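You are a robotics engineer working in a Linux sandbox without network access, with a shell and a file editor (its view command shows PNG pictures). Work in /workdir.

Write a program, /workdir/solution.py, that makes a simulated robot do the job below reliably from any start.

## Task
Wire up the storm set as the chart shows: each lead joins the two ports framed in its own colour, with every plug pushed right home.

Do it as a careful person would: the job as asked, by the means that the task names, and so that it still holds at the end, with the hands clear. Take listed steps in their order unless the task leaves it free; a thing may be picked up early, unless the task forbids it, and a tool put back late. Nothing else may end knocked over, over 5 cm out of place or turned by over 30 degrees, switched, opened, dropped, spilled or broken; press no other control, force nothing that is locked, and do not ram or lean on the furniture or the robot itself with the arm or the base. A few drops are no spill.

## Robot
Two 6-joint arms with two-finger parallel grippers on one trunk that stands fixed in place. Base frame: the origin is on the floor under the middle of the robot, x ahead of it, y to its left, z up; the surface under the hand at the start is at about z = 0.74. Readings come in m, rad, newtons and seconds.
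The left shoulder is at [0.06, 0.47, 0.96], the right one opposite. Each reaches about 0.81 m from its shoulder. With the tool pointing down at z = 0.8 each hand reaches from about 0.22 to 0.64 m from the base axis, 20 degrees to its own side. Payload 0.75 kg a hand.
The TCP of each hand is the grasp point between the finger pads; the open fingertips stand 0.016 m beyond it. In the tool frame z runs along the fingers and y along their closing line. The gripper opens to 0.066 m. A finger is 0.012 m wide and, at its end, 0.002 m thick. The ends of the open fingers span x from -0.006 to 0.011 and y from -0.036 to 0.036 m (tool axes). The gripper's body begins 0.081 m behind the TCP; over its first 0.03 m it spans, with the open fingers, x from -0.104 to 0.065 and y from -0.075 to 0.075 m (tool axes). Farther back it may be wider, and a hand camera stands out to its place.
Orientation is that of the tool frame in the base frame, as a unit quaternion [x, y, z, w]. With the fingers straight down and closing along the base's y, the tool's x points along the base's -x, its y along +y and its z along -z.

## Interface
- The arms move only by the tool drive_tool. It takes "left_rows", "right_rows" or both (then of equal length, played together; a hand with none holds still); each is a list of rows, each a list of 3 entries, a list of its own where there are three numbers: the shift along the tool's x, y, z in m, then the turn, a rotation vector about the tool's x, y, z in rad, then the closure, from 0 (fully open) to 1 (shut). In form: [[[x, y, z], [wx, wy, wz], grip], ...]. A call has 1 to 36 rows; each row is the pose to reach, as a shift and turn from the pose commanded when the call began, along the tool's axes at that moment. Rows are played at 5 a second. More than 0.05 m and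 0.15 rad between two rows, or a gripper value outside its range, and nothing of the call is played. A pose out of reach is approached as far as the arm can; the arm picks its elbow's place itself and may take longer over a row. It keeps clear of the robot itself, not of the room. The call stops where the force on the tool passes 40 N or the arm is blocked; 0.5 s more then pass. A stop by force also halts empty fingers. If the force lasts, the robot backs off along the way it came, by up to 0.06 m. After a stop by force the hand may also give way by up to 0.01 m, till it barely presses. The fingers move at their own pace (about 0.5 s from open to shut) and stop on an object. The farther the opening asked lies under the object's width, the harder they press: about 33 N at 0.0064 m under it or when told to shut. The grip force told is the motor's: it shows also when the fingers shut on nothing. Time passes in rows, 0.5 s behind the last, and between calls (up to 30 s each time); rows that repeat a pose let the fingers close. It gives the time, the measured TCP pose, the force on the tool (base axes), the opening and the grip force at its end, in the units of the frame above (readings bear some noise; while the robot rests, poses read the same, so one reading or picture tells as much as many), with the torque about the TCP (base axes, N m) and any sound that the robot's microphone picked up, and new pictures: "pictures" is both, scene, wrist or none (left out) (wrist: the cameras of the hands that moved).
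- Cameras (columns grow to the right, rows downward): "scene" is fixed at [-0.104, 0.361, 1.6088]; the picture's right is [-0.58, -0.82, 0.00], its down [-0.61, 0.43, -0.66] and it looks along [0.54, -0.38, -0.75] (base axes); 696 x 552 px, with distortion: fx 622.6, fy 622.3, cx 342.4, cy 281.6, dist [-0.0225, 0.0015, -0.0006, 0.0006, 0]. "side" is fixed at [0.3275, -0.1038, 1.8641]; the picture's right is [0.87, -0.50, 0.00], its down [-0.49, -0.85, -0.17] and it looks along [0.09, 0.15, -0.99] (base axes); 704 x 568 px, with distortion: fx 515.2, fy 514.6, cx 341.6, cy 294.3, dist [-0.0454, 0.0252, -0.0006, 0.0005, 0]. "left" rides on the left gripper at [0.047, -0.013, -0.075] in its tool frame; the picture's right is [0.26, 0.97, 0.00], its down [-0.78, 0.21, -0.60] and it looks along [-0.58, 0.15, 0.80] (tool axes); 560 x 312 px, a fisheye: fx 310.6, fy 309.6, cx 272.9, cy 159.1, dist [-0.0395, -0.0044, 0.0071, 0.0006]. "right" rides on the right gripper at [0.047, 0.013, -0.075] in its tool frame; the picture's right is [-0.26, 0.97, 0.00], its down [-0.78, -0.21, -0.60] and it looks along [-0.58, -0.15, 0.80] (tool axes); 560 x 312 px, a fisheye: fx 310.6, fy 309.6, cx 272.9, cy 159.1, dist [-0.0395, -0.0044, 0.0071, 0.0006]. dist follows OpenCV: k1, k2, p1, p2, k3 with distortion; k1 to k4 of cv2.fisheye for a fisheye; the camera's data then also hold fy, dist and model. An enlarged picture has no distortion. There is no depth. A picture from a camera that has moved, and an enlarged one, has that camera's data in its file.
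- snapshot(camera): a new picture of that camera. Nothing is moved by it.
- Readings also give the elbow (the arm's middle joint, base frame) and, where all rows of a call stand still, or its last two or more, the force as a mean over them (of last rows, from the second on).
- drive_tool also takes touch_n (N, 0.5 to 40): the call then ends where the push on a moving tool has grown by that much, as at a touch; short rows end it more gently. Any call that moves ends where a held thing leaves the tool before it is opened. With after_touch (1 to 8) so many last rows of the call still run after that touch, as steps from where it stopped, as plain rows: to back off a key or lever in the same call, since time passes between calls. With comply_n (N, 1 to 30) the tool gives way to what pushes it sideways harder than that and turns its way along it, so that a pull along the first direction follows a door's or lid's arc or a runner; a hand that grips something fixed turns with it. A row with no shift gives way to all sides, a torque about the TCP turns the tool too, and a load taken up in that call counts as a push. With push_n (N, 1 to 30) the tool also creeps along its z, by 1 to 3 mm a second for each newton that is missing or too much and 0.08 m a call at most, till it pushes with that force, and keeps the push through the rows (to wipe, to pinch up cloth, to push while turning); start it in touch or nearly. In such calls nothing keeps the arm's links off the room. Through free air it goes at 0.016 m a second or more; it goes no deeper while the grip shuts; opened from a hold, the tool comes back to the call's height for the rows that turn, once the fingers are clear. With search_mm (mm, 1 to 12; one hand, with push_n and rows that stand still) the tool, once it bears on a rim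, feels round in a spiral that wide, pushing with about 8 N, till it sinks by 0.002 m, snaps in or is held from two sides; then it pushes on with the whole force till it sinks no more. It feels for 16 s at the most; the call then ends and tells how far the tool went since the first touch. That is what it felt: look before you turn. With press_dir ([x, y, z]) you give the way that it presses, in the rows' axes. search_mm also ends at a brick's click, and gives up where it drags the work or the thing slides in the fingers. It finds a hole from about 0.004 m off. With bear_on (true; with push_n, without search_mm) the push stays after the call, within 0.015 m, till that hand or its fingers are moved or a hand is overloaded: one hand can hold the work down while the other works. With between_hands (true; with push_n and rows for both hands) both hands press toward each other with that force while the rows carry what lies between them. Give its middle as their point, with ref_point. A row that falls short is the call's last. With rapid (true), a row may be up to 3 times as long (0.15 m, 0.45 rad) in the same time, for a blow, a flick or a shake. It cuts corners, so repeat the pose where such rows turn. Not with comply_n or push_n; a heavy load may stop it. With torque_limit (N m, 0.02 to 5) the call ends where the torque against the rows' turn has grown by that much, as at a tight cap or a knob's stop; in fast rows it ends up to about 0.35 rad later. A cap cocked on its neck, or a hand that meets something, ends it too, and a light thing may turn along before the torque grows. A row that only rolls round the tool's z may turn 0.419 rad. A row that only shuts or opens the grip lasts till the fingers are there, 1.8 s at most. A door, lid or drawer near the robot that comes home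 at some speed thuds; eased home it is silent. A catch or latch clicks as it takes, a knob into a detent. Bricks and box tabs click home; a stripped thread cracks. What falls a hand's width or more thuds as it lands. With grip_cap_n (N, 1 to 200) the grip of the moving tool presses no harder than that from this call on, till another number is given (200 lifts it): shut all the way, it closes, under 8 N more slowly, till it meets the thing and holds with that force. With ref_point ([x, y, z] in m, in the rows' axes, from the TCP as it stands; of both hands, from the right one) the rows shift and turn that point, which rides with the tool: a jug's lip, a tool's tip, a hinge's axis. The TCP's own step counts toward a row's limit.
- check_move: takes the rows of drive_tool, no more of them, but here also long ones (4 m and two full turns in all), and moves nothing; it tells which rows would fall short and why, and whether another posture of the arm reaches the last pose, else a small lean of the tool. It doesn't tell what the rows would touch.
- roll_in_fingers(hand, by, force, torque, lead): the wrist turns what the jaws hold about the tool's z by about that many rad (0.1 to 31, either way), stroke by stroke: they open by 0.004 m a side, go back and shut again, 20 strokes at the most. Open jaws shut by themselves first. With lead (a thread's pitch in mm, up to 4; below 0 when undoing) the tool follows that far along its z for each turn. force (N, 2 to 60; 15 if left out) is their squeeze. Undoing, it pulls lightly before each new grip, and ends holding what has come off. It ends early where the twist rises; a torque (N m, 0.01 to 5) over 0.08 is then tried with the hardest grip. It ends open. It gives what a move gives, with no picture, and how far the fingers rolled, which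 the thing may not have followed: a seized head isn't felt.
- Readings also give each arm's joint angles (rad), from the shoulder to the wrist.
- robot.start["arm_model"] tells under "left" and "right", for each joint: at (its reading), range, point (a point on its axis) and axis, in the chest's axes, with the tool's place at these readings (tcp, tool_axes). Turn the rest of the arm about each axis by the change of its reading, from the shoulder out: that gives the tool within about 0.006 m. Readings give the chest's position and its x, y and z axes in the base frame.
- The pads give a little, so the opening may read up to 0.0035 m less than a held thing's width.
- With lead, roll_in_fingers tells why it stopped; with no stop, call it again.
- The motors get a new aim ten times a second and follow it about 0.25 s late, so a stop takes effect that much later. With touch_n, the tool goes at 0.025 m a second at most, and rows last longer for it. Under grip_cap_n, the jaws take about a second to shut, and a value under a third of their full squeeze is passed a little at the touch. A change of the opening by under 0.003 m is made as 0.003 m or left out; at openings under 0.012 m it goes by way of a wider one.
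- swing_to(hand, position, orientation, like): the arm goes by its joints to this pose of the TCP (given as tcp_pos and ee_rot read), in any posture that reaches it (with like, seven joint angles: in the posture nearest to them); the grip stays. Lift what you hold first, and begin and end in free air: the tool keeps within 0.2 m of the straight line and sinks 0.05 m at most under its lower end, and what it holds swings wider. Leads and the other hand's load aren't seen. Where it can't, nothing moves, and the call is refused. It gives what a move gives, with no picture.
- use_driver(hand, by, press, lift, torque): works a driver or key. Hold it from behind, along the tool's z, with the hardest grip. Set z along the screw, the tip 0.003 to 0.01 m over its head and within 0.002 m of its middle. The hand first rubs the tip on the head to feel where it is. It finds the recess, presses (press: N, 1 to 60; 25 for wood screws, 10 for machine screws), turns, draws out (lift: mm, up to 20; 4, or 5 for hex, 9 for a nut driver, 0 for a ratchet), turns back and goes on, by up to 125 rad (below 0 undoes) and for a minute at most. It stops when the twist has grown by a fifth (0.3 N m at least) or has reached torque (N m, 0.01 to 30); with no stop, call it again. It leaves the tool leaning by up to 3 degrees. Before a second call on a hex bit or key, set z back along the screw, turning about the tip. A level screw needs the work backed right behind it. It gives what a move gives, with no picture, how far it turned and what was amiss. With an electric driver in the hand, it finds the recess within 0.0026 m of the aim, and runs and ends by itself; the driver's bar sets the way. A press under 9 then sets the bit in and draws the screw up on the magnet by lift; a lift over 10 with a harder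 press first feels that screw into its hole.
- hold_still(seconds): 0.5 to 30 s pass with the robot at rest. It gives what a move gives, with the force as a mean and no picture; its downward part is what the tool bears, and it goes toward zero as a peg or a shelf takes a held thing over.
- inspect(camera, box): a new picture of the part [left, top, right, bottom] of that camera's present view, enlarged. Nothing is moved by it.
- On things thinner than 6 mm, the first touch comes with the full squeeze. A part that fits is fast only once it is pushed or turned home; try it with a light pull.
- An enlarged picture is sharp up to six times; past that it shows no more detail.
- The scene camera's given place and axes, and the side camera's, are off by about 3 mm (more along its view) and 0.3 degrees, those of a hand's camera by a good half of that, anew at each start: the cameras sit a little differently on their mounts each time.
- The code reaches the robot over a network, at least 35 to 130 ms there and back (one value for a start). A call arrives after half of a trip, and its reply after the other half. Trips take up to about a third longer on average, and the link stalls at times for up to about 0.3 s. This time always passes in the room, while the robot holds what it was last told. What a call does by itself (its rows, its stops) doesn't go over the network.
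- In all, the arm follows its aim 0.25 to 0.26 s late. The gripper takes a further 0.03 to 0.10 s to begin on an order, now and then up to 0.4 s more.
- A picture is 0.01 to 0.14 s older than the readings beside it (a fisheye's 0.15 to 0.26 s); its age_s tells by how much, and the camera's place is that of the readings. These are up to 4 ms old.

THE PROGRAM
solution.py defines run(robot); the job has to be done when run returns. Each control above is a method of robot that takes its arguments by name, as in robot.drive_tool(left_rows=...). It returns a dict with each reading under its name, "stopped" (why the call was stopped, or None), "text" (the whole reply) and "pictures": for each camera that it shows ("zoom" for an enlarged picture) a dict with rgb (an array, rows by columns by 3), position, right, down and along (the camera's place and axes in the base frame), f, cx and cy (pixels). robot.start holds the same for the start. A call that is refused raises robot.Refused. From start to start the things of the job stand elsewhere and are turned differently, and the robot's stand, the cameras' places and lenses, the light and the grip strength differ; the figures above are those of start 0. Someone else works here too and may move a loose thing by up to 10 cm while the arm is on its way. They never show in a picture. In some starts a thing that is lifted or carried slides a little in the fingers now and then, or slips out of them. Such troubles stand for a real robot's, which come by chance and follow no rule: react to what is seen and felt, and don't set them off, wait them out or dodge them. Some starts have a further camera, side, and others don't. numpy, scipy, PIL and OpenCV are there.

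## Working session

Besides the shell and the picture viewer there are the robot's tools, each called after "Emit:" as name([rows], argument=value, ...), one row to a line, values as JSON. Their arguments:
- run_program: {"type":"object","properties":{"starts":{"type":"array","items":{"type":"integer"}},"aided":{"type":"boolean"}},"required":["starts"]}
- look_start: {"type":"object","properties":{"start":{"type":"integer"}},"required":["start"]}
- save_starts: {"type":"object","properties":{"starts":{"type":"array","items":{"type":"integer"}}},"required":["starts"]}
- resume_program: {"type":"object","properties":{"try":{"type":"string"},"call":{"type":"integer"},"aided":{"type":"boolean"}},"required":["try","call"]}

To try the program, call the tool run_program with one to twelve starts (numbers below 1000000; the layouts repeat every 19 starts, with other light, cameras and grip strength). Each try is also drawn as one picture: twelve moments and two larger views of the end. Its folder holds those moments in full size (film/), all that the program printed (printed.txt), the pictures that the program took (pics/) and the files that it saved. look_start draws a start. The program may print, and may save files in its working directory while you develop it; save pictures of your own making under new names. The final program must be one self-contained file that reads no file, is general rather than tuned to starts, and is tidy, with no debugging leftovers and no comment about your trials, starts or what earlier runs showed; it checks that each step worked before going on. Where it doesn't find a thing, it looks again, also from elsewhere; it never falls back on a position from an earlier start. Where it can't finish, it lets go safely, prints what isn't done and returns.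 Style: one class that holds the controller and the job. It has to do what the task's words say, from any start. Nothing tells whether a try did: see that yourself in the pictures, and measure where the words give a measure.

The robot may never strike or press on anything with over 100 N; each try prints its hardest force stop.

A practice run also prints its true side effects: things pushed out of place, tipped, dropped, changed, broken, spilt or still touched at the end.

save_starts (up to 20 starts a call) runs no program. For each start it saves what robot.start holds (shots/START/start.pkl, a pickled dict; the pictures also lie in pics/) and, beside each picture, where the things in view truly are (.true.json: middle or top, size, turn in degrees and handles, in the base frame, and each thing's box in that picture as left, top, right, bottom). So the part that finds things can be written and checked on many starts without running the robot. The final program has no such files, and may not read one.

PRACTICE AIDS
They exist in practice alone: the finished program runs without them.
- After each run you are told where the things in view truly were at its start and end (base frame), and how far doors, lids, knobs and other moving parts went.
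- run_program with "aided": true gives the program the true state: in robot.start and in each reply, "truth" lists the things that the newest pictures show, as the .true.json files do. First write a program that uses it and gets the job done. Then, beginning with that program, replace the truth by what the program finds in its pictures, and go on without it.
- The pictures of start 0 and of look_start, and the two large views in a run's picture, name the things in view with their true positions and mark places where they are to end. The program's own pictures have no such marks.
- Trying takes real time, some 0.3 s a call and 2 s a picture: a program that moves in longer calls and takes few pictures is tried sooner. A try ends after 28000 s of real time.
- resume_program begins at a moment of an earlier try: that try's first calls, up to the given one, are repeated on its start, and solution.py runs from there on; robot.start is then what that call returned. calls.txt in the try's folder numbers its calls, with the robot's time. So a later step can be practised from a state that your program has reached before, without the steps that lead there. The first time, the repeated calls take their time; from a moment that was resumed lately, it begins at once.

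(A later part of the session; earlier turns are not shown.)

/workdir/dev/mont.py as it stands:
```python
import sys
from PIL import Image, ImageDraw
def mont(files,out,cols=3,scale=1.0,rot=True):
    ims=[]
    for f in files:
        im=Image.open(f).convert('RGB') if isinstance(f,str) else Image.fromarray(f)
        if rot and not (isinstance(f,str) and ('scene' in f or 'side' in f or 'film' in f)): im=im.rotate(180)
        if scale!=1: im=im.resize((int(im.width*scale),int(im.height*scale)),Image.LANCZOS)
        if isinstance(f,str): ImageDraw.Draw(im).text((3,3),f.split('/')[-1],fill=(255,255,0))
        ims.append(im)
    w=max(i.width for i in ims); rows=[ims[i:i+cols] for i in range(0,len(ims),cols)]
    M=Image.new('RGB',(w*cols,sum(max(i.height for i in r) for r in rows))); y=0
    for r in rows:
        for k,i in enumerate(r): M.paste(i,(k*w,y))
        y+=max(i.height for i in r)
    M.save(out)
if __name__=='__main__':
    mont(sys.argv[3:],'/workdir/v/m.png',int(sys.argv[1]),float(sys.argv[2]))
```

```bash
cd /workdir; cat src/e_survey.py src/f_planning.py
```

```text
    # ------------------------------------------------------------ looking

    def place_camera(self, hand, q, errors):
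        """Where a hand's camera is when its arm's joints read q."""
        p, R = forward(SIDES[hand], q + errors[:6])
        mount_p, mount_R = self.arms[hand].mount
        return moved(p + R @ mount_p, R @ mount_R, errors[6:])

    def look(self, hand, target=None, radius=None):
        """An enlarged picture from a hand's camera: of all between the fingers, or round a target."""
        arm = self.arms[hand]
        height, width = arm.lens["rgb"].shape[:2]
        centre, half = np.array([arm.lens["cx"], arm.lens["cy"]]), height // 2 - 2
        if target is not None:
            p, R = self.place_camera(hand, self.joints(hand) - arm.errors[:6], arm.errors)
            sight = (target - p) @ R
            aside = max(length(sight[:2]), 1e-9)
            centre = centre + arm.lens["f"] * np.arctan2(aside, sight[2]) * sight[:2] / aside
            half = int(np.clip(arm.lens["f"] * np.arctan2(radius, length(sight)), 40, half))
        left, top = np.clip(centre - half, 0, [width - 2 * half, height - 2 * half]).astype(int).tolist()
        picture = self.robot.inspect(camera=hand, box=[left, top, left + 2 * half, top + 2 * half])["pictures"]["zoom"]
        p, R = camera_pose(picture)
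        axes = R @ arm.mount[1].T
        view = Record(hand=hand, rgb=picture["rgb"], f=picture["f"], c=np.array([picture["cx"], picture["cy"]]),
                      q=inverse(arm.side, p - axes @ arm.mount[0], axes), opening=self.grip_width(hand))
        return self.placed(view)

    def placed(self, view):
        view.p, view.R = self.place_camera(view.hand, view.q, self.arms[view.hand].errors)
        return view

    def overhead(self, hand, y):
        """The pose from which a hand sees the table round y, from its front edge to the devices."""
        x = max(self.row.p[0] - 0.2, STAND_FRONT + 0.075)
        tilt = np.arctan2(self.row.p[0] - 0.06 - x, 0.27) - np.radians(36)
        return np.array([x, y - 0.035 * SIDES[hand], self.table + 0.2]), hand_axes(0, tilt)

    def parked(self, hand):
        return self.overhead(hand, 0.46 * SIDES[hand])

    def sweep(self, shift=0.0):
        """Pictures of the whole table."""
        views = []
        for left, right in ((0.07, -0.49), (0.21, -0.35), (0.35, -0.21), (0.49, -0.07)):
            self.arms["left"].opening = self.arms["right"].opening = FULL_OPENING
            self.travel({"left": self.overhead("left", left + shift), "right": self.overhead("right", right - shift)})
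            views += [self.look(hand) for hand in SIDES]
        return views

    # ------------------------------------------------------------ finding the ports

    def note_frames(self, view):
        for frame in find_frames(view):
            if self.row and abs(self.distance_to_row(frame.p)) > 0.06:
                continue
            port = next((port for port in self.ports
                         if port.colour == frame.colour and abs(port.p[1] - frame.p[1]) < 0.045), None)
            if port is None:
                port = Record(colour=frame.colour, p=frame.p, R=np.eye(3), kind=None, face=None, filled=False,
                              failures=0)
                self.ports.append(port)
            self.sightings.append(Record(view=view, port=port, corners=frame.corners))

    def calibrate_mounts(self, views):
        """Find how each camera sits on its hand from the fingers, which stay dark in all its pictures."""
        for hand, arm in self.arms.items():
            own = [view for view in views if view.hand == hand]
            brightest = np.max([colour_strength(view.rgb, "white") for view in own], axis=0)
            darkness = -blur(np.sqrt(np.minimum(brightest, np.median(brightest))), 0.8)
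            fit = fit_outline(own[0], darkness, finger_outline(own[0], arm.mount), np.zeros(6), np.zeros(6),
                              [0.002] * 3 + [0.003] * 3, [20, 10, 4, 2])
            if fit and fit.share > 0.7:
                arm.mount_error = fit.x

    def calibrate(self):
        """Find the errors of the joints' readings and of the cameras' mounts together with the ports' places.

        All frames lie in one upright plane at one height, and must look so from every posture.
        """
        def unpack(x):
            axes = about_z(x[26])
            return {"left": x[:12], "right": x[12:24]}, Record(p=np.array([x[24], 0, x[25]]), R=axes), x[27:]

        def misses(x):
            errors, row, places = unpack(x)
            places = {id(port): place for port, place in zip(self.ports, places)}
            cameras, result = {}, [(x[:27] - expected) / spread]
            for seen in self.sightings:
                view = seen.view
                if id(view) not in cameras:
                    p, R = self.place_camera(view.hand, view.q, errors[view.hand])
                    cameras[id(view)] = Record(p=p, R=R, f=view.f, c=view.c)
                corners = (FRAME_CORNERS + places[id(seen.port)] * Y) @ row.R.T + row.p
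                miss = project(cameras[id(view)], corners) - seen.corners
                result += [miss.mean(0) / (0.0025 * view.f), (miss - miss.mean(0)).ravel() / (0.2 + 0.0002 * view.f)]
            return np.concatenate(result)

        expected = np.r_[np.zeros(6), self.arms["left"].mount_error, np.zeros(6), self.arms["right"].mount_error,
                         0, TABLE_HEIGHT + PORT_HEIGHT, 0]
        spread = np.r_[np.tile([0.02, 0.012, 0.012, 0.04, 0.04, 0.06] + [5e-5] * 3 + [0.002] * 3, 2), 100, 0.002, 0.01]
        start = np.r_[self.arms["left"].errors, self.arms["right"].errors, self.row.p[[0, 2]], 0,
                      [port.p[1] for port in self.ports]]
        fit = least_squares(misses, start, loss="soft_l1", x_scale=0.01, ftol=1e-4, max_nfev=25)
        errors, self.row, places = unpack(fit.x)
        self.table = self.row.p[2] - PORT_HEIGHT
        for hand, arm in self.arms.items():
            arm.errors = errors[hand]
        for port, place in zip(self.ports, places):
            port.p, port.R = self.row.p + place * self.row.R[:, 1], self.row.R

    def find_row(self):
        """Look ahead from well back until some frames show where the devices stand."""
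        for y, height, tilt in ((0.17, 0.17, 15), (0.3, 0.15, 25), (0.12, 0.2, 0), (0.24, 0.13, 32)):
            for hand, side in SIDES.items():
                self.swing(hand, np.array([0.28, y * side, TABLE_HEIGHT + height]), hand_axes(0, np.radians(tilt)))
            self.play({hand: [arm.command] for hand, arm in self.arms.items()})
            for hand in SIDES:
                self.note_frames(self.look(hand))
            if len(self.ports) >= 2:
                face = np.median([port.p[0] for port in self.ports])
                self.row = Record(p=np.array([face, 0, TABLE_HEIGHT + PORT_HEIGHT]), R=np.eye(3))
                return
        raise RuntimeError("no ports were found")

    def look_along_row(self, stations):
        """Look at the row from closer by; each station is a place along it and a heading."""
        for y, yaw in stations:
            self.travel({hand: (np.array([self.row.p[0] - 0.13, y * side, self.table + 0.12]),
                                hand_axes(np.radians(yaw) * side, np.radians(15))) for hand, side in SIDES.items()})
            for hand in SIDES:
                self.note_frames(self.look(hand))
        self.calibrate()

    def study_ports(self):
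        """Look at each port from where its plug will come, to learn its kind and how its face looks."""
        visits = {hand: [] for hand in SIDES}
        for port in sorted(self.ports, key=lambda port: -port.p[1]):
            if port.face is None:
                poses = [(hand, port.p - 0.075 * X + 0.025 * Z, hand_axes(0, np.radians(tilt), np.radians(roll)))
                         for tilt, roll in ((40, 0), (35, 20), (35, -20), (10, 0)) for hand in SIDES]
                hand, *pose = min(poses, key=lambda pose: round(self.strain(*pose), 1))
                visits[hand].append((port, pose))
        close_ups = []
        while any(visits.values()):
            now = {hand: queue.pop(0) for hand, queue in visits.items() if queue}
            self.travel({hand: now[hand][1] if hand in now else self.parked(hand) for hand in SIDES})
            for hand, (port, _) in now.items():
                close_ups.append((port, self.look(hand, port.p, 0.048)))
                self.note_frames(close_ups[-1][1])
        self.calibrate()
        for port, view in close_ups:
            for frame in find_frames(self.placed(view)):
                if frame.colour == port.colour and length(frame.p - port.p) < 0.005:
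                    port.kind, port.face = port_kind(view, frame), learn_face(view, frame)

    def missing_colours(self, ports):
        return [colour for colour in COLOURS if sum(port.colour == colour for port in ports) != 2]

    def find_ports(self):
        """Find all ports and calibrate the arms on them; returns pictures of the table taken on the way."""
        self.find_row()
        views = self.sweep()
        self.calibrate_mounts(views)
        for view in views:
            self.note_frames(view)
        self.look_along_row([(0.36, -40), (0.2, 45)])
        for stations in ([(0.14, -35), (0.26, 0), (0.42, 0)], [(0.2, -20), (0.34, 20)], []):
            self.study_ports()
            self.ports = [port for port in self.ports if port.face is not None]
            self.sightings = [seen for seen in self.sightings if seen.port.face is not None]
            if not stations or not self.missing_colours(self.ports):
                break
            self.look_along_row(stations)
        return [self.placed(view) for view in views]

    # ------------------------------------------------------------ finding the plugs

    def start_map(self, views):
        x, y = np.meshgrid(np.arange(0.15, self.row.p[0] + 0.1, MAP_PITCH), np.arange(-0.7, 0.7, MAP_PITCH),
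                           indexing="ij")
        self.grid = np.stack([x, y, 0 * x + self.table + BODY_HALF["round"][2]], -1)
        self.labels = np.full(x.shape, UNSEEN)
        for view in views:
            self.map_table(view)

    def map_table(self, view):
        """Bring the map and the list of loose plugs up to date; returns the plugs that the picture shows."""
        arm = self.arms[view.hand]
        labels = label_table(view, self.grid, finger_mask(view, moved(*arm.mount, arm.errors[6:])))
        labels[self.distance_to_devices(self.grid) < 0] = OTHER
        self.labels = np.where(labels == UNSEEN, self.labels, labels)
        self.plugs = [plug for plug in self.plugs if labels[map_cells(self.grid, plug.p)] != BARE]
        shown = [plug for plug in find_plugs(view, self.grid, labels)
                 if all(distance_to_segment(self.seated(port).p, view.p, plug.p) > 0.012
                        for port in self.ports if port.filled and port.colour == plug.colour)]
        for plug in shown:
            self.note_plug(plug)
        return [plug for plug in self.plugs if any(plug is other for other in shown)]

    def note_plug(self, plug):
        """Enter a plug in the list, in place of what was known of it."""
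        alike = [other for other in self.plugs if other.colour == plug.colour
                 and (other.kind == plug.kind or length(other.p - plug.p) < 0.015)]
        nearest = min(alike, key=lambda other: length(other.p - plug.p), default=None)
        if nearest and (length(nearest.p - plug.p) < 0.03 or len(alike) >= len(self.open_ports(plug))):
            self.forget(nearest)
        if self.open_ports(plug):
            self.plugs.append(plug)
        ends = [other.p for other in self.plugs if other.colour == plug.colour]
        if len(ends) == 2:
            self.spans.setdefault(plug.colour, length(ends[0] - ends[1]))

    def forget(self, plug):
        self.plugs = [other for other in self.plugs if other is not plug]

    def open_ports(self, plug):
        return [port for port in self.ports if (port.colour, port.kind) == (plug.colour, plug.kind) and not port.filled]

    def look_down_on(self, place):
        hand = "left" if place[1] > 0 else "right"
        self.arms[hand].opening = FULL_OPENING
        self.bring(hand, *self.overhead(hand, place[1]))
        return self.map_table(self.look(hand))

    # ------------------------------------------------------------ planning

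    def seated(self, port, depth=None, roll=0.0):
        """A plug whose tip is `depth` inside a port: right home, unless told otherwise."""
        short = 0 if depth is None else TIP_LENGTH[port.kind] - depth
        return Record(colour=port.colour, kind=port.kind, R=port.R @ about_x(roll),
                      p=port.p - (BODY_HALF[port.kind][0] + short) * port.R[:, 0])

    def port_for(self, plug):
        """The port for a plug; two alike ends go to their ports without crossing."""
        ports = sorted(self.open_ports(plug), key=lambda port: port.p[1])
        twin = self.far_end(plug)
        return ports[-1] if (plug.p[1] > twin.p[1] if twin else plug.R[1, 0] > 0) else ports[0]

    def far_end(self, plug):
        ends = [self.seated(port) for port in self.ports if port.filled] + self.plugs
        return next((end for end in ends if end.colour == plug.colour and length(end.p - plug.p) > 0.015), None)

    def cord_length(self, colour):
        """A length that a lead's cord has at least, between the boots."""
        places = [port.p[1] for port in self.ports if port.colour == colour]
        return max(self.spans.get(colour, 0) - 2 * BOOT_END, np.ptp(places) + 0.02)

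    def share_of(self, labels, plug, points):
        return np.isin(self.labels[map_cells(self.grid, plug.p + points @ plug.R.T)], labels).mean()

    def cord_beside(self, plug):
        """Whether another lead's cord lies where the jaws would close on a plug."""
        width = BODY_HALF[plug.kind][1]
        others = [index for index, colour in enumerate(COLOURS) if colour != plug.colour]
        jaw = patch((-0.012, 0.012), (width, width + JAW_ROOM / 2 + 0.003))
        return max(self.share_of(others, plug, jaw * [1, side, 1]) for side in (-1, 1)) > 0.12

    def grasp(self, hand, plug, tilt, roll=0.0, backwards=False, lift=0.0):
        """A grasp across a plug's middle, with the fingertips as low as the table lets them."""
        half, level = BODY_HALF[plug.kind], about_z(heading(plug.R)) @ about_x(roll)
        axes = level @ hand_axes(np.pi * backwards, tilt)
        tips = finger_edges(2 * half[1])[:, 1:3].reshape(-1, 3) @ axes.T
        height = 0.0015 - 0.003 * abs(np.sin(roll)) + lift
        rise = (height - half[2] - tips[:, 2].min()) / level[2, 2]
        position = plug.p + level @ [0.001 - tips.mean(0) @ level[:, 0], 0, rise]
        return Record(hand=hand, tilt=tilt, roll=roll, backwards=backwards, lift=lift, pose=(position, axes),
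                      opening=2 * half[1] + JAW_ROOM + 0.005 * abs(np.sin(roll)),
                      grip=Record(p=axes.T @ (plug.p - position), R=axes.T @ level))

    def grasp_cost(self, plug, grasp):
        poses = [grasp.pose, drawn_back(*grasp.pose, LOOK_BACK)]
        strain = max(self.strain(grasp.hand, *pose) for pose in poses)
        if strain == np.inf:
            return np.inf
        room = min(self.clearance(*pose, grasp.opening, plug) for pose in poses)
        return strain + 3 * grasp.roll ** 2 + 2 * max(0, 1 - room / 0.01) ** 2 + (np.inf if room < -0.003 else 0)

    def way_in(self, hand, port, grip):
        """The cost of the easiest way to bring a gripped plug into a port, and the plug's roll on it."""
        ways = [(np.inf, 0.0)]
        for roll in np.radians([0, -15, 15, -30, 30] if port.kind == "round" else [0]):
            home, start = (self.seated(port, depth, roll) for depth in (None, -0.04))
            pose = hand_pose(home.p, home.R, grip)
            strain = max(self.strain(hand, *pose), self.strain(hand, *hand_pose(start.p + 0.02 * Z, start.R, grip)))
            room = self.clearance(*pose, 2 * BODY_HALF[port.kind][1] + JAW_ROOM, home)
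            if room > 0.001:
                ways.append((strain + 0.7 * abs(roll) + max(0, 1 - room / 0.006), roll))
        return min(ways)

    def direct_grasps(self, plug, port, lift=0.0, rolls=(0, -8, 8, -15, 15)):
        """The grasps with which a plug can go straight on into its port, best first."""
        grasps = []
        for hand, tilt, roll in product(SIDES, PLUGGING_TILTS, np.radians(rolls)):
            grasp = self.grasp(hand, plug, tilt, roll, lift=lift)
            grasp.cost = self.grasp_cost(plug, grasp) + 2 * (tilt - PLUGGING_TILTS[0])
            if grasp.cost < np.inf:
                cost, roll = self.way_in(hand, port, grasp.grip)
                home = self.seated(port, roll=roll)
                grasp.cost += cost + 0.3 * self.twist(hand, grasp.pose, hand_pose(home.p, home.R, grasp.grip))
                grasps.append(grasp)
        return sorted((grasp for grasp in grasps if grasp.cost < 2.2), key=lambda grasp: grasp.cost)

    def fetching_grasps(self, plug, lift):
        """All grasps with which a plug can be taken from where it lies, best first."""
        grasps = []
        for hand, tilt, roll, backwards in product(SIDES, np.radians([0, -15, 15, 30]), np.radians(range(-36, 37, 6)),
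                                                   (False, True)):
            grasp = self.grasp(hand, plug, tilt, roll, backwards, lift * (abs(roll) < 0.25))
            grasp.cost = self.grasp_cost(plug, grasp) + 0.3 * abs(tilt) + 0.1 * backwards
            grasps.append(grasp)
        return sorted((grasp for grasp in grasps if grasp.cost < np.inf), key=lambda grasp: grasp.cost)

    def free_spot(self, hand, plug, grip, port):
        """Where to lay a plug down: on bare table, within its cord's reach, and well placed to be plugged in."""
        anchor, own = self.far_end(plug), [BARE, COLOURS.index(plug.colour)]
        under, around = patch((-0.02, 0.026), (-0.015, 0.016)), patch((-0.036, 0.04), (-0.03, 0.031))

        def stretch(end):
            boots = [other.p - BOOT_END * other.R[:, 0] for other in (end, anchor or end)]
            return max(0, length(boots[0] - boots[1]) + 0.012 - self.cord_length(plug.colour))

        spots = []
        for back, aside, yaw in product(np.arange(0.105, 0.23, 0.012), np.arange(-0.12, 0.121, 0.02),
                                        np.radians(range(-75, 76, 15))):
            spot = Record(colour=plug.colour, kind=plug.kind, R=about_z(heading(plug.R) + yaw),
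                          p=np.array([self.row.p[0] - back, plug.p[1] + aside, self.grid[0, 0, 2]]))
            if anchor and anchor.p[2] > self.table + PORT_HEIGHT / 2 and stretch(spot) > stretch(plug):
                continue
            spot.cost = (4 * length(spot.p - plug.p) + 0.5 * abs(yaw) + 10 * stretch(spot)
                         + 12 * (1 - self.share_of(own, spot, under)) + 6 * self.share_of([OTHER], spot, around)
                         + 2 * (1 - self.share_of(own, spot, around)))
            spots.append(spot)
        best = Record(cost=np.inf)
        for spot in sorted(spots, key=lambda spot: spot.cost):
            if spot.cost > best.cost:
                break
            pose = hand_pose(spot.p, spot.R, grip)
            spot.cost += self.grasp_cost(plug, Record(hand=hand, pose=pose, roll=0, opening=0.03))
            if spot.cost < best.cost:
                spot.cost += min([grasp.cost for grasp in self.direct_grasps(spot, port, rolls=[0])] + [4])
                spot.cost += 0.3 * self.twist(hand, hand_pose(plug.p, plug.R, grip), pose)
                best = min(best, spot, key=lambda spot: spot.cost)
        return best if best.cost < np.inf else None
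```

```bash
cd /workdir; cat src/g_handling.py src/h_job.py dev/harness.py dev/off.py
```

```text
    # ------------------------------------------------------------ handling a plug

    def take(self, plug, grasp):
        """Look at a plug from close by, grip it and check the width between the fingers."""
        hand, arm = grasp.hand, self.arms[grasp.hand]
        arm.opening = grasp.opening
        self.bring(hand, *drawn_back(*grasp.pose, LOOK_BACK))
        seen = fit_plug(self.look(hand, plug.p, 0.035), plug, [0.006, 0.006, 0.003, 0.06, 0.08, 0.15], 0.006,
                        np.outer([-0.15, 0.15], np.eye(6)[5]))
        if seen is None or abs(seen.p[2] - plug.p[2]) > 0.009:
            raise RuntimeError(f"the {plug.colour} plug is not where it was seen")
        grasp = self.grasp(hand, seen, grasp.tilt, grasp.roll, grasp.backwards, grasp.lift)
        if self.clearance(*grasp.pose, grasp.opening, plug) < -0.006 or self.strain(hand, *grasp.pose) == np.inf:
            raise RuntimeError(f"the {plug.colour} plug has moved out of reach")
        self.move(hand, *drawn_back(*grasp.pose, LOOK_BACK / 2), pace=0.012)
        self.move(hand, *grasp.pose, pace=0.008, hold=1)
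        self.set_fingers(hand, 0)
        arm.load = Record(colour=plug.colour, kind=plug.kind, grip=grasp.grip)
        self.check_load(hand)

    def check_load(self, hand):
        load = self.arms[hand].load
        if self.grip_width(hand) < 0.009:
            self.arms[hand].load = None
            raise RuntimeError(f"the {load.colour} plug is not between the fingers")

    def held_plug(self, hand):
        load, (p, R) = self.arms[hand].load, self.pose(hand)
        return Record(colour=load.colour, kind=load.kind, p=p + R @ load.grip.p, R=R @ load.grip.R)

    def measure_grip(self, hand, view):
        """See how the plug lies between the fingers; tells whether it could be seen."""
        self.check_load(hand)
        load, (p, R) = self.arms[hand].load, self.pose(hand)
        squared = R @ about_y(np.arctan2(-load.grip.R[2, 0], load.grip.R[0, 0]))
        squared = squared @ about_x(np.pi * (load.grip.R[1, 1] < 0))
        expected = Record(colour=load.colour, kind=load.kind, p=p + R @ (load.grip.p * [1, 0, 1]), R=squared)
        trials = [[along, 0, 0, 0, pitch, 0] for along in (-0.005, 0, 0.005) for pitch in np.arange(-0.45, 0.46, 0.15)]
        seen = fit_plug(view, expected, [0.005, 0.0005, 0.005, 0.02, 0.3, 0.012], 0.004, trials, held=True)
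        if seen:
            load.grip = Record(p=R.T @ (seen.p - p), R=R.T @ seen.R)
        return seen is not None

    def let_go(self, hand):
        """Take all force off the plug, open the fingers a little and draw back from it."""
        arm = self.arms[hand]
        pose = self.pose(hand)
        self.move(hand, *pose, force=np.zeros(3))
        self.set_fingers(hand, min(self.grip_width(hand) + JAW_ROOM, FULL_OPENING))
        arm.load = None
        self.move(hand, *drawn_back(*pose, LOOK_BACK), pace=0.012, hold=2)

    def lay_down(self, hand, spot):
        grip = self.arms[hand].load.grip
        position, axes = hand_pose(spot.p, spot.R, grip)
        self.bring(hand, position + 0.03 * Z, axes)
        self.check_load(hand)
        self.move(hand, position + 0.0015 * Z, axes, pace=0.01, hold=1)
        self.let_go(hand)
        self.note_plug(spot)

    # ------------------------------------------------------------ plugging in

    def tip_in(self, hand, port):
        """Where the held plug's tip is, along the port's axes."""
        plug = self.held_plug(hand)
        return (plug.p + (BODY_HALF[plug.kind][0] + TIP_LENGTH[plug.kind]) * plug.R[:, 0] - port.p) @ port.R

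    def steer(self, hand, port, depth, roll, aside=np.zeros(3), **how):
        aim = self.seated(port, depth, roll)
        self.move(hand, *hand_pose(aim.p + port.R @ aside, aim.R, self.arms[hand].load.grip), **how)
        self.check_load(hand)

    def sight(self, hand, port):
        """Measure the held plug and its port in one picture; returns the port as seen from here."""
        view = self.look(hand, (self.held_plug(hand).p + port.p) / 2, 0.045)
        pose = track_port(view, port)
        if not self.measure_grip(hand, view) or pose is None:
            raise RuntimeError(f"the {port.colour} plug and its port can't be made out")
        return Record(**{**vars(port), "p": pose[0], "R": pose[1]})

    def push_home(self, hand, port, roll, aside):
        """Push harder and harder until the plug snaps in; gives up early where the tip is not in the hole."""
        for force in np.arange(0, 18, 2.5):
            depth = self.tip_in(hand, port)[0]
            self.steer(hand, port, max(depth, 0.001) + 0.003, roll, aside, hold=1, force=force * port.R[:, 0])
            push = -port.R[:, 0] @ self.reading[hand + "_contact_force"]
            if "snap" in str(self.reading.get("heard")):
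                return True
            if push > 30 or (force > 0 and self.tip_in(hand, port)[0] < 0.0015):
                break
        return False

    def plug_in(self, hand, port):
        """Steer the held plug into a port; tells whether it went in, or else still holds it clear of the port."""
        load = self.arms[hand].load
        _, roll = self.way_in(hand, port, load.grip)
        start = self.seated(port, -0.04, roll)
        self.bring(hand, *hand_pose(start.p + 0.02 * Z, start.R, load.grip))
        self.check_load(hand)
        self.steer(hand, port, -0.018, roll, pace=0.01, hold=2)
        seen = self.sight(hand, port)
        for aside in 0.001 * np.array([[0, 0, 0], [0, 0, 0], [0, 0, 1], [0, 0, -1], [0, 1, 0], [0, -1, 0]]):
            if self.way_in(hand, port, load.grip)[0] == np.inf:
                break
            self.steer(hand, seen, -0.008, roll, aside, pace=0.006, hold=2)
            seen = self.sight(hand, seen)
            for depth in (-0.005, -0.002, 0.001):
                self.steer(hand, seen, depth, roll, aside, pace=0.004)
            if self.push_home(hand, seen, roll, aside) or self.tip_in(hand, seen)[0] > 0.006:
                self.let_go(hand)
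                return True
            self.steer(hand, seen, -0.018, roll, aside, pace=0.006, hold=2)
            seen = self.sight(hand, seen)
        self.steer(hand, seen, -0.04, roll, 0.02 * Z)
        return False

    def shortfall(self, hand, port):
        """How far the plug in a port is from home, as seen from behind it; None if no plug shows there."""
        view = self.look(hand, port.p - 0.007 * port.R[:, 0], 0.045)
        pose = track_port(view, port) or (port.p, port.R)
        home = self.seated(Record(**{**vars(port), "p": pose[0], "R": pose[1]}))
        trials = [[-short, 0, 0, roll, 0, 0] for short in (0, 0.003, 0.006) for roll in (-0.5, -0.25, 0, 0.25, 0.5)]
        seen = fit_plug(view, home, [0.005, 0.0003, 0.0003, 0.4, 0.02, 0.02], 0.001, trials)
        return seen and (home.p - seen.p) @ home.R[:, 0]

    # ------------------------------------------------------------ the job

    def next_plug(self):
        """The plug nearest to the devices goes first, before others in their ports can hem it in."""
        return min(self.plugs, key=lambda plug: self.distance_to_devices(plug.p) + 0.04 * self.port_for(plug).failures
                   + 0.03 * self.cord_beside(plug))

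    def drag_far_end(self, far_end, plug):
        """Reckon where a loose far end has been drawn to by its cord."""
        if far_end and any(far_end is other for other in self.plugs):
            way = (plug.p - far_end.p) * [1, 1, 0]
            far_end.p = far_end.p + way * max(0, 1 - (self.cord_length(plug.colour) + 2 * BOOT_END) / length(way))

    def handle(self, plug):
        """Plug a plug in if it can be taken rightly for that, or else fetch it to where it can."""
        port, far_end = self.port_for(plug), self.far_end(plug)
        lift = 0.004 * self.cord_beside(plug)
        hems_in = any(other is not plug and self.distance_to_row(other.p) < 0.09 and abs(other.p[1] - port.p[1]) < 0.09
                      for other in self.plugs)
        direct = [] if hems_in or lift else self.direct_grasps(plug, port)
        grasps = direct or self.fetching_grasps(plug, lift)
        port.failures += 1
        if not grasps:
            raise RuntimeError(f"the {plug.colour} plug can't be taken where it lies")
        hand = grasps[0].hand
        self.take(plug, grasps[0])
        self.move(hand, *drawn_back(*self.pose(hand), LOOK_BACK), pace=0.012, hold=2)
        seen = self.measure_grip(hand, self.look(hand, self.held_plug(hand).p, 0.03))
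        grip = self.arms[hand].load.grip
        true_width = abs(self.grip_width(hand) + 0.0013 - 2 * BODY_HALF[plug.kind][1]) < 0.0012
        if direct and seen and true_width and self.way_in(hand, port, grip)[0] < np.inf and self.plug_in(hand, port):
            self.forget(plug)
            port.filled, port.short = True, self.shortfall(hand, port)
            self.drag_far_end(far_end, self.seated(port))
            return
        spot = self.free_spot(hand, plug, self.arms[hand].load.grip, port)
        if spot is None:
            raise RuntimeError(f"there is no room to lay the {plug.colour} plug down")
        self.forget(plug)
        self.lay_down(hand, spot)
        self.drag_far_end(far_end, spot)
        port.failures -= not direct

    def step(self):
        """Look at the plug that is due, and handle it if it is still where it was."""
        if len(self.plugs) < sum(not port.filled for port in self.ports) and self.sweeps_left > 0 or not self.plugs:
            self.sweeps_left -= 1
            for view in self.sweep(0.035 * (self.sweeps_left % 3 - 1)):
                self.map_table(view)
        if self.plugs:
            due = self.next_plug()
            shown = self.look_down_on(due.p)
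            if not any(plug.colour == due.colour and length(plug.p - due.p) < 0.1 for plug in shown):
                self.forget(due)
            elif any(self.next_plug() is plug for plug in shown):
                self.handle(self.next_plug())

    def recover(self):
        """After a setback, lay down whatever is held and get the hands clear."""
        for hand, arm in self.arms.items():
            p, R = self.pose(hand)
            if arm.load and self.grip_width(hand) > 0.009:
                plug = self.held_plug(hand)
                back = max(0, 0.08 - self.distance_to_devices(plug.p))
                self.move(hand, p - back * X, R, pace=0.01)
                self.move(hand, p - back * X + (self.grid[0, 0, 2] + 0.002 - plug.p[2]) * Z, R, pace=0.01, hold=1)
            if p[2] < self.table + 0.06 or arm.load:
                self.let_go(hand)

    def wire_up(self):
        self.start_map(self.find_ports())
        self.sweeps_left = 6
        for _ in range(50):
            if all(port.filled for port in self.ports) or (self.sweeps_left <= 0 and not self.plugs):
                break
            try:
                self.step()
            except (RuntimeError, self.robot.Refused) as setback:
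                print("Setback:", setback)
                self.recover()
        self.travel({hand: self.parked(hand) for hand in SIDES})


import pickle, time, traceback, copy
np.set_printoptions(precision=4, suppress=True, linewidth=200)
class Tap:
    def __init__(s, robot): s._r=robot; s.start=robot.start; s.Refused=robot.Refused; s.log=[]; s.real=0; s.job=None
    def __getattr__(s, name):
        def call(**k):
            t=time.time(); o=getattr(s._r,name)(**k); s.real+=time.time()-t
            s.log.append(dict(call=(name,k),**{a:b for a,b in o.items() if a!='pictures'}))
            if o.get('stopped'): note('      STOP',o['stopped'][:150])
            if o.get('heard') and o['heard']!='snap': note('      HEARD',o['heard'])
            return o
        return call
VIEWS=[]; NOTES=open('notes.txt','w'); TAP=[]
def note(*a): print('%3d'%len(TAP[0].log),*a,file=NOTES,flush=True)
mm=lambda v:'['+' '.join('%.1f'%(1e3*a) for a in np.atleast_1d(v))+']'
dg=lambda v:'['+' '.join('%.1f'%np.degrees(a) for a in np.atleast_1d(v))+']'
nm=lambda p:p.colour[0]+p.kind[0]
_fit=fit_plug
def fit_plug(view,plug,spread,span,trials=(),held=False):
    r=_fit(view,plug,spread,span,trials,held)
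    if view.target:
        view.fit=dict(plug=copy.copy(plug),spread=spread,span=span,trials=trials,held=held,result=r)
        if not held: note('    fit',view.tag,'None' if r is None else mm(plug.R.T@(r.p-plug.p))+dg(turn_between(plug.R,r.R))+' q%.2f z%.1f'%(r.quality,r.p[2]*1e3))
    return r
class Dev(StormSet):
    def look(s,*a,**k):
        v=StormSet.look(s,*a,**k); v.call=len(s.robot.log); v.truth=s.robot.log[-1].get('truth'); v.tag=traceback.extract_stack()[-2].name; v.target=a[1:]; v.tool=s.pose(v.hand); VIEWS.append(v); return v
    def start_map(s,views):
        note('row',s.row.p,'yaw %.2f'%np.degrees(s.row.R[1,0]),' '.join('%s%.0f'%(nm(p),p.p[1]*1e3) for p in sorted(s.ports,key=lambda p:-p.p[1])))
        for h,a in s.arms.items(): note('   ',h,dg(a.errors[:6]),mm(a.errors[6:9]))
        StormSet.start_map(s,views); note('plugs',len(s.plugs))
    def sweep(s,*a): note('sweep',[nm(p) for p in s.plugs]); return StormSet.sweep(s,*a)
    def handle(s,plug):
        note('HANDLE',nm(plug),'t%.0f d%.0f y%.0f yaw%.0f port%.0f'%(s.reading['time_s'],s.distance_to_devices(plug.p)*1e3,plug.p[1]*1e3,np.degrees(heading(plug.R)),s.port_for(plug).p[1]*1e3),'CORD' if s.cord_beside(plug) else '')
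        return StormSet.handle(s,plug)
    def take(s,plug,g):
        note('  take %s t%.0f r%.0f b%d l%.0f c%.2f'%(g.hand,np.degrees(g.tilt),np.degrees(g.roll),g.backwards,g.lift*1e3,getattr(g,'cost',0)))
        try: StormSet.take(s,plug,g)
        finally:
            l=s.arms[g.hand].load; note('    width',mm(s.grip_width(g.hand)),'F',s.reading[g.hand+'_contact_force'],'want grip',mm(l.grip.p) if l else None)
    def move(s,hand,p,R,**k):
        StormSet.move(s,hand,p,R,**k); s.miss=R.T@(s.pose(hand)[0]-p)
    def set_fingers(s,hand,o):
        if o==0: note('    at grasp, tool miss',mm(s.miss),'F',s.reading[hand+'_contact_force'])
        StormSet.set_fingers(s,hand,o)
    def measure_grip(s,hand,view):
        r=StormSet.measure_grip(s,hand,view); g=s.arms[hand].load.grip; f=view.fit['result']
        note('    grip',r,mm(g.p),'tilt %.1f yaw %.1f roll %.1f'%tuple(np.degrees([np.arctan2(g.R[2,0],-g.R[0,0]),g.R[1,0],g.R[1,2]])),'q%.2f'%f.quality if f else '','w',mm(s.grip_width(hand))); return r
    def sight(s,hand,port):
        r=StormSet.sight(s,hand,port); note('    port moved',mm(r.p-port.p),dg(turn_between(port.R,r.R)),'tip',mm(s.tip_in(hand,r))); return r
    def steer(s,hand,port,depth,roll,aside=np.zeros(3),**k):
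        StormSet.steer(s,hand,port,depth,roll,aside,**k)
        note('      steer %.1f r%.0f'%(depth*1e3,np.degrees(roll)),'ff%.1f'%length(k['force']) if 'force' in k else '','tip',mm(s.tip_in(hand,port)),'F',s.reading[hand+'_contact_force'],s.reading.get('heard') or '')
    def lay_down(s,hand,spot):
        note('  lay at d%.0f y%.0f yaw%.0f c%.2f'%(s.distance_to_row(spot.p)*1e3,spot.p[1]*1e3,np.degrees(heading(spot.R)),spot.cost)); StormSet.lay_down(s,hand,spot)
    def shortfall(s,hand,port):
        r=StormSet.shortfall(s,hand,port); note('  SHORT',nm(port),None if r is None else mm(r)); return r
    def recover(s):
        import sys; note('SETBACK',str(sys.exc_info()[1])[:200],[f.name for f in traceback.extract_tb(sys.exc_info()[2])][1:]); StormSet.recover(s)
def state(job): return {k:v for k,v in vars(job).items() if k!='robot'}
def dump(job,tap,t0):
    pickle.dump(dict(log=tap.log,views=VIEWS,state=state(job),start=tap.start),open('log.pkl','wb'))
    note('real %.0f robot-calls %.0f cpu %.0f calls %d pics %d'%(time.time()-t0,tap.real,time.process_time(),len(tap.log),len(VIEWS)))
def run(robot):
    t0=time.time(); tap=Tap(robot); TAP.append(tap); job=Dev(tap)
    try:
        job.wire_up()
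        print('filled',sum(p.filled for p in job.ports))
    finally: dump(job,tap,t0)
import sys,time,pickle; sys.path.insert(0,'/workdir/dev')
import glob
SRC=''.join(open(f).read() for f in sorted(glob.glob('/workdir/src/*.py')))
exec(SRC)
from mont import mont
np.set_printoptions(precision=4,suppress=True,linewidth=200)
def load(name):
    return pickle.load(open(f'/workdir/runs/{name}/log.pkl','rb'))
def job_of(L):
    j=StormSet.__new__(StormSet); vars(j).update(L['state']); return j
```

```bash
cd /workdir/runs; ls 012_start0; for s in 0 1 5; do echo == $s; grep -E "HANDLE|SETBACK|SHORT|STOP|HEARD|sweep|grip False|real|plugs|row" 012_start$s/notes.txt | cut -c1-190; done
```

```text
calls.txt
film
film.png
log.pkl
notes.txt
pics
printed.txt
solution.py
== 0
  5 sweep []
 51 row [0.5267 0.     0.782 ] yaw 0.57 yr420 yr308 rr254 rr161 wf101 bf51 gf1 wr-104 br-209 gr-319
 51 plugs 10
 53 HANDLE wr t59 d26 y-361 yaw-90 port-104 
 60     grip False [2.0 0.0 14.9] tilt -150.0 yaw -0.0 roll 0.0  w [12.9]
 67 HANDLE bf t80 d29 y22 yaw85 port51 
 81 HANDLE yr t105 d45 y114 yaw-91 port308 
 95 HANDLE yr t126 d44 y422 yaw80 port420 
113 HANDLE br t155 d90 y-291 yaw-69 port-209 
136   SHORT br [-0.7]
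138 HANDLE wf t184 d92 y-7 yaw101 port101 
152 HANDLE yr t205 d99 y403 yaw81 port420 
175   SHORT yr [-1.2]
177 sweep ['gr', 'wr', 'gf', 'rr', 'rr', 'wf', 'bf']
191 HANDLE wr t247 d117 y-221 yaw-82 port-104 
213   SHORT wr [1.0]
215 HANDLE yr t276 d131 y195 yaw-90 port308 
233 HANDLE yr t310 d101 y233 yaw-61 port308 
256   SHORT yr [0.1]
258 sweep ['gr', 'rr', 'rr', 'wf', 'gf']
272 HANDLE gf t356 d133 y19 yaw93 port1 CORD
284 sweep ['wf', 'gr', 'rr', 'rr', 'gf']
298 HANDLE gr t387 d168 y-399 yaw-97 port-319 
321   SHORT gr [-0.6]
321 sweep ['wf', 'rr', 'rr', 'gf']
335 HANDLE gf t428 d180 y-8 yaw91 port1 
351 sweep ['wf', 'rr', 'rr', 'gf']
365 HANDLE rr t471 d180 y333 yaw84 port254 
387   SHORT rr [0.2]
387 sweep ['wf', 'rr', 'gf']
401 HANDLE rr t510 d211 y56 yaw-121 port161 
411       HEARD pop
427   SHORT rr [1.4]
431 HANDLE wf t548 d84 y144 yaw-150 port101 CORD
433 SETBACK the white plug is not where it was seen ['step', 'handle', 'handle', 'take', 'take']
435 HANDLE bf t559 d119 y107 yaw124 port51 
449 HANDLE bf t582 d148 y96 yaw70 port51 
472   SHORT bf [-0.6]
476 HANDLE gf t615 d211 y-27 yaw88 port1 
503 HANDLE gf t656 d175 y-15 yaw85 port1 
525   SHORT gf [-0.1]
526 real 1685 robot-calls 1640 cpu 48 calls 526 pics 176
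== 1
  5 sweep []
 39 row [0.4743 0.     0.7823] yaw 0.45 yr368 yr256 rr202 rr109 wf48 bf-2 gf-52 wr-158 br-262 gr-372
 39 plugs 10
 41 HANDLE br t46 d29 y-350 yaw-44 port-262 
 63   SHORT br [-0.0]
 69 HANDLE wf t83 d41 y-66 yaw89 port48 
 76     grip False [4.8 0.0 12.7] tilt 0.0 yaw 0.0 roll -0.0  w [17.9]
 83 HANDLE yr t106 d40 y344 yaw87 port368 
 97 HANDLE wr t128 d13 y-416 yaw-64 port-158 
102       STOP stopped in row 4 (right hand): the force on the tool passed its limit at 40 N (the readings are from after the stop); the commanded pose is now the me
102 SETBACK stopped in row 4 (right hand): the force on the tool passed its limit at 40 N (the readings are from after the stop); the commanded pose is now the measured one ['step', 'handle'
109 HANDLE wr t156 d12 y-416 yaw-64 port-158 
114       STOP stopped in row 4 (right hand): the force on the tool passed its limit at 40 N (the readings are from after the stop); the commanded pose is now the me
114 SETBACK stopped in row 4 (right hand): the force on the tool passed its limit at 40 N (the readings are from after the stop); the commanded pose is now the measured one ['step', 'handle'
121 HANDLE yr t184 d54 y34 yaw-72 port256 
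144   SHORT yr [0.5]
146 HANDLE wr t222 d12 y-416 yaw-64 port-158 
154     grip False [4.0 -0.0 14.4] tilt 30.0 yaw 0.0 roll -0.0  w [13.3]
162 HANDLE gr t259 d92 y-499 yaw-80 port-372 
185   SHORT gr [-0.4]
187 sweep ['gf', 'wf', 'rr', 'bf', 'wr', 'rr']
201 HANDLE bf t307 d115 y7 yaw97 port-2 
224   SHORT bf [-0.3]
226 HANDLE yr t342 d127 y414 yaw48 port368 
265   SHORT yr [-0.9]
267 HANDLE gf t390 d169 y-50 yaw115 port-52 
292   SHORT gf [-0.6]
294 HANDLE rr t428 d154 y306 yaw80 port202 
317   SHORT rr [0.8]
319 HANDLE wf t460 d183 y-118 yaw137 port48 
326     grip False [3.7 0.0 14.4] tilt 42.0 yaw -0.0 roll 0.0  w [17.5]
333 HANDLE rr t486 d202 y3 yaw-114 port109 
355   SHORT rr [-0.1]
357 HANDLE wf t520 d176 y-118 yaw135 port48 
375 HANDLE wr t558 d150 y-252 yaw69 port-158 
397   SHORT wr [-0.0]
399 sweep []
411 sweep []
423 sweep []
435 sweep []
447 sweep []
460 real 1559 robot-calls 1527 cpu 35 calls 460 pics 152
== 5
  5 sweep []
 51 row [0.4267 0.     0.784 ] yaw -0.72 yr263 yr150 rr96 rr3 wf-57 bf-106 gf-156 wr-261 br-365 gr-474
 51 plugs 10
 53 HANDLE wf t66 d54 y-161 yaw85 port-57 
 67 HANDLE wr t87 d77 y-529 yaw-91 port-261 
 74     grip False [3.2 0.0 13.8] tilt 42.0 yaw -0.0 roll 0.0  w [13.0]
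 81 HANDLE yr t108 d95 y310 yaw88 port263 
104   SHORT yr [-1.8]
108 HANDLE wf t143 d109 y-147 yaw105 port-57 
115     grip False [3.2 0.0 13.8] tilt 42.0 yaw -0.0 roll 0.0  w [16.9]
122 HANDLE yr t165 d113 y37 yaw-81 port150 
144   SHORT yr [-0.3]
148 HANDLE bf t201 d140 y-129 yaw88 port-106 
166 HANDLE wr t237 d101 y-494 yaw-94 port-261 
188   SHORT wr [0.8]
190 HANDLE wf t268 d95 y-65 yaw55 port-57 
197     grip False [3.7 -0.0 14.4] tilt 42.0 yaw -0.0 roll 0.0  w [16.9]
203 SETBACK it found no way there; nothing moved ['step', 'look_down_on', 'bring', 'travel', 'swing', 'call', 'call', '_answer']
209 HANDLE br t297 d153 y-429 yaw-15 port-365 
223 HANDLE br t317 d91 y-325 yaw-1 port-365 
246   SHORT br [0.3]
248 HANDLE rr t345 d171 y-31 yaw-90 port3 
271   SHORT rr [-1.4]
273 HANDLE rr t377 d180 y212 yaw104 port96 
295   SHORT rr [-0.8]
297 HANDLE wf t407 d102 y-60 yaw38 port-57 
300 SETBACK an arm did not get where it was sent ['step', 'handle', 'handle', 'take', 'take', 'bring', 'travel']
305 SETBACK it found no way there; nothing moved ['step', 'look_down_on', 'bring', 'travel', 'swing', 'call', 'call', '_answer']
311 HANDLE gr t430 d194 y-451 yaw-88 port-474 
325 HANDLE gr t451 d98 y-437 yaw-70 port-474 
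348   SHORT gr [1.0]
350 HANDLE gf t482 d214 y-167 yaw95 port-156 
364 HANDLE gf t503 d119 y-150 yaw89 port-156 
386   SHORT gf [-0.3]
390 HANDLE bf t537 d161 y-181 yaw57 port-106 
404 sweep []
418 HANDLE wf t569 d104 y-17 yaw80 port-57 
440   SHORT wf [-0.5]
440 sweep []
452 sweep []
464 sweep []
478 HANDLE bf t631 d117 y-160 yaw71 port-106 
492     grip False [4.5 -0.6 13.7] tilt 42.3 yaw 0.2 roll -0.1  w [16.9]
492 SETBACK the blue plug and its port can't be made out ['step', 'handle', 'handle', 'plug_in', 'sight', 'sight']
498       HEARD pop
499 HANDLE bf t663 d71 y-110 yaw40 port-106 CORD
513 sweep []
525 sweep []
538 real 1663 robot-calls 1624 cpu 41 calls 538 pics 176
```

```bash
cd /workdir/runs; awk '$1>=188 && $1<=216' 012_start0/notes.txt | cut -c1-170; echo ...; awk '$1>=398 && $1<=436' 012_start0/notes.txt | cut -c1-170
```

```text
191 HANDLE wr t247 d117 y-221 yaw-82 port-104 
191   take right t42 r0 b0 l0 c0.00
193     fit take [-0.5 -0.5 1.0][0.0 -1.1 0.1] q0.79 z748.2
195     at grasp, tool miss [0.7 0.2 0.3] F [2.4, 2.3, 1.9]
196     width [12.7] F [0.7, 1.9, 3.8] want grip [3.2 -0.0 13.8]
198     grip True [0.4 -0.1 13.9] tilt 43.5 yaw -1.0 roll -0.8 q0.52 w [12.7]
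200       steer -18.0 r0  tip [-18.1 1.4 1.6] F [-3.9, -3.6, 2.2] 
201     grip True [0.6 -0.2 14.1] tilt 39.8 yaw -1.2 roll -1.0 q0.81 w [12.9]
201     port moved [0.4 0.1 -0.5] [0.1 0.5 0.3] tip [-18.5 1.2 3.3]
202       steer -8.0 r0  tip [-7.4 0.7 0.2] F [-4.1, -3.4, 1.5] 
203     grip True [0.3 -0.1 13.7] tilt 40.0 yaw -1.4 roll -0.5 q0.86 w [12.9]
203     port moved [0.4 0.0 0.2] [-0.0 0.0 -0.1] tip [-7.7 0.7 0.4]
204       steer -5.0 r0  tip [-5.0 -0.1 -0.1] F [0.7, 3.0, 0.7] 
205       steer -2.0 r0  tip [-0.8 1.0 0.9] F [-3.5, -2.7, 1.4] 
206       steer 1.0 r0  tip [0.5 0.1 -0.0] F [-5.4, -5.0, 2.0] 
207       steer 4.0 r0 ff0.0 tip [1.6 0.2 -0.3] F [-9.7, -5.0, 4.6] 
208       steer 4.6 r0 ff2.5 tip [4.7 0.1 0.0] F [-11.6, -3.0, 3.5] 
209       steer 7.7 r0 ff5.0 tip [8.7 -0.0 0.1] F [-12.0, 1.5, 0.7] snap
213     fit shortfall [-1.0 -0.1 -0.1][0.6 -1.0 0.6] q0.84 z781.4
213   SHORT wr [1.0]
215 HANDLE yr t276 d131 y195 yaw-90 port308 
215   take left t42 r0 b0 l0 c0.44
...
401 HANDLE rr t510 d211 y56 yaw-121 port161 
401   take left t42 r0 b0 l0 c0.20
403     fit take [2.5 0.4 5.8][-0.2 -0.8 0.0] q0.93 z747.9
405     at grasp, tool miss [0.9 1.0 -0.4] F [-2.3, 2.3, 2.0]
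406     width [12.9] F [-3.8, 4.1, 3.1] want grip [3.2 -0.0 13.8]
408     grip True [1.3 0.6 13.4] tilt 42.9 yaw 0.8 roll -1.4 q0.57 w [12.9]
411       HEARD pop
412       steer -18.0 r0  tip [-18.8 3.9 -2.4] F [-3.1, 2.8, 2.6] 
413     grip True [3.4 0.8 12.5] tilt 45.2 yaw 2.3 roll -0.4 q0.96 w [12.9]
413     port moved [-0.0 -0.0 -0.2] [-0.1 -0.6 0.3] tip [-21.0 4.8 -3.7]
414       steer -8.0 r0  tip [-7.4 2.0 -1.0] F [-2.5, 1.4, 2.3] 
415     grip True [3.4 1.0 12.9] tilt 45.4 yaw 2.5 roll -0.4 q0.92 w [12.9]
415     port moved [-0.2 -0.2 0.0] [0.1 -0.4 -0.2] tip [-6.9 2.4 -1.3]
416       steer -5.0 r0  tip [-5.3 1.1 -1.4] F [-2.6, 3.6, 0.8] 
417       steer -2.0 r0  tip [-3.2 1.1 -1.9] F [-3.3, 3.2, 1.8] 
418       steer 1.0 r0  tip [2.2 0.3 -0.7] F [-2.6, 1.8, 2.3] 
419       steer 5.2 r0 ff0.0 tip [3.5 1.8 -2.9] F [-7.7, 4.5, 3.3] 
420       steer 6.5 r0 ff2.5 tip [4.4 2.0 -2.8] F [-9.9, -0.3, -6.5] 
421       steer 7.4 r0 ff5.0 tip [6.1 2.0 -2.6] F [-15.9, 0.1, -2.4] 
422       steer 9.1 r0 ff7.5 tip [7.3 1.8 -2.8] F [-23.1, -3.3, -0.5] 
423       steer 10.3 r0 ff10.0 tip [11.1 2.1 -2.1] F [-20.0, -7.3, -1.7] snap
427     fit shortfall [-1.4 0.7 -0.5][3.4 1.2 -1.1] q0.71 z781.8
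427   SHORT rr [1.4]
431 HANDLE wf t548 d84 y144 yaw-150 port101 CORD
431   take left t0 r0 b0 l4 c0.00
433     fit take None
433     width [26.8] F [-4.9, 4.8, 0.9] want grip None
433 SETBACK the white plug is not where it was seen ['step', 'handle', 'handle', 'take', 'take']
435 HANDLE bf t559 d119 y107 yaw124 port51 
435   take left t0 r-6 b1 l0 c0.14
```

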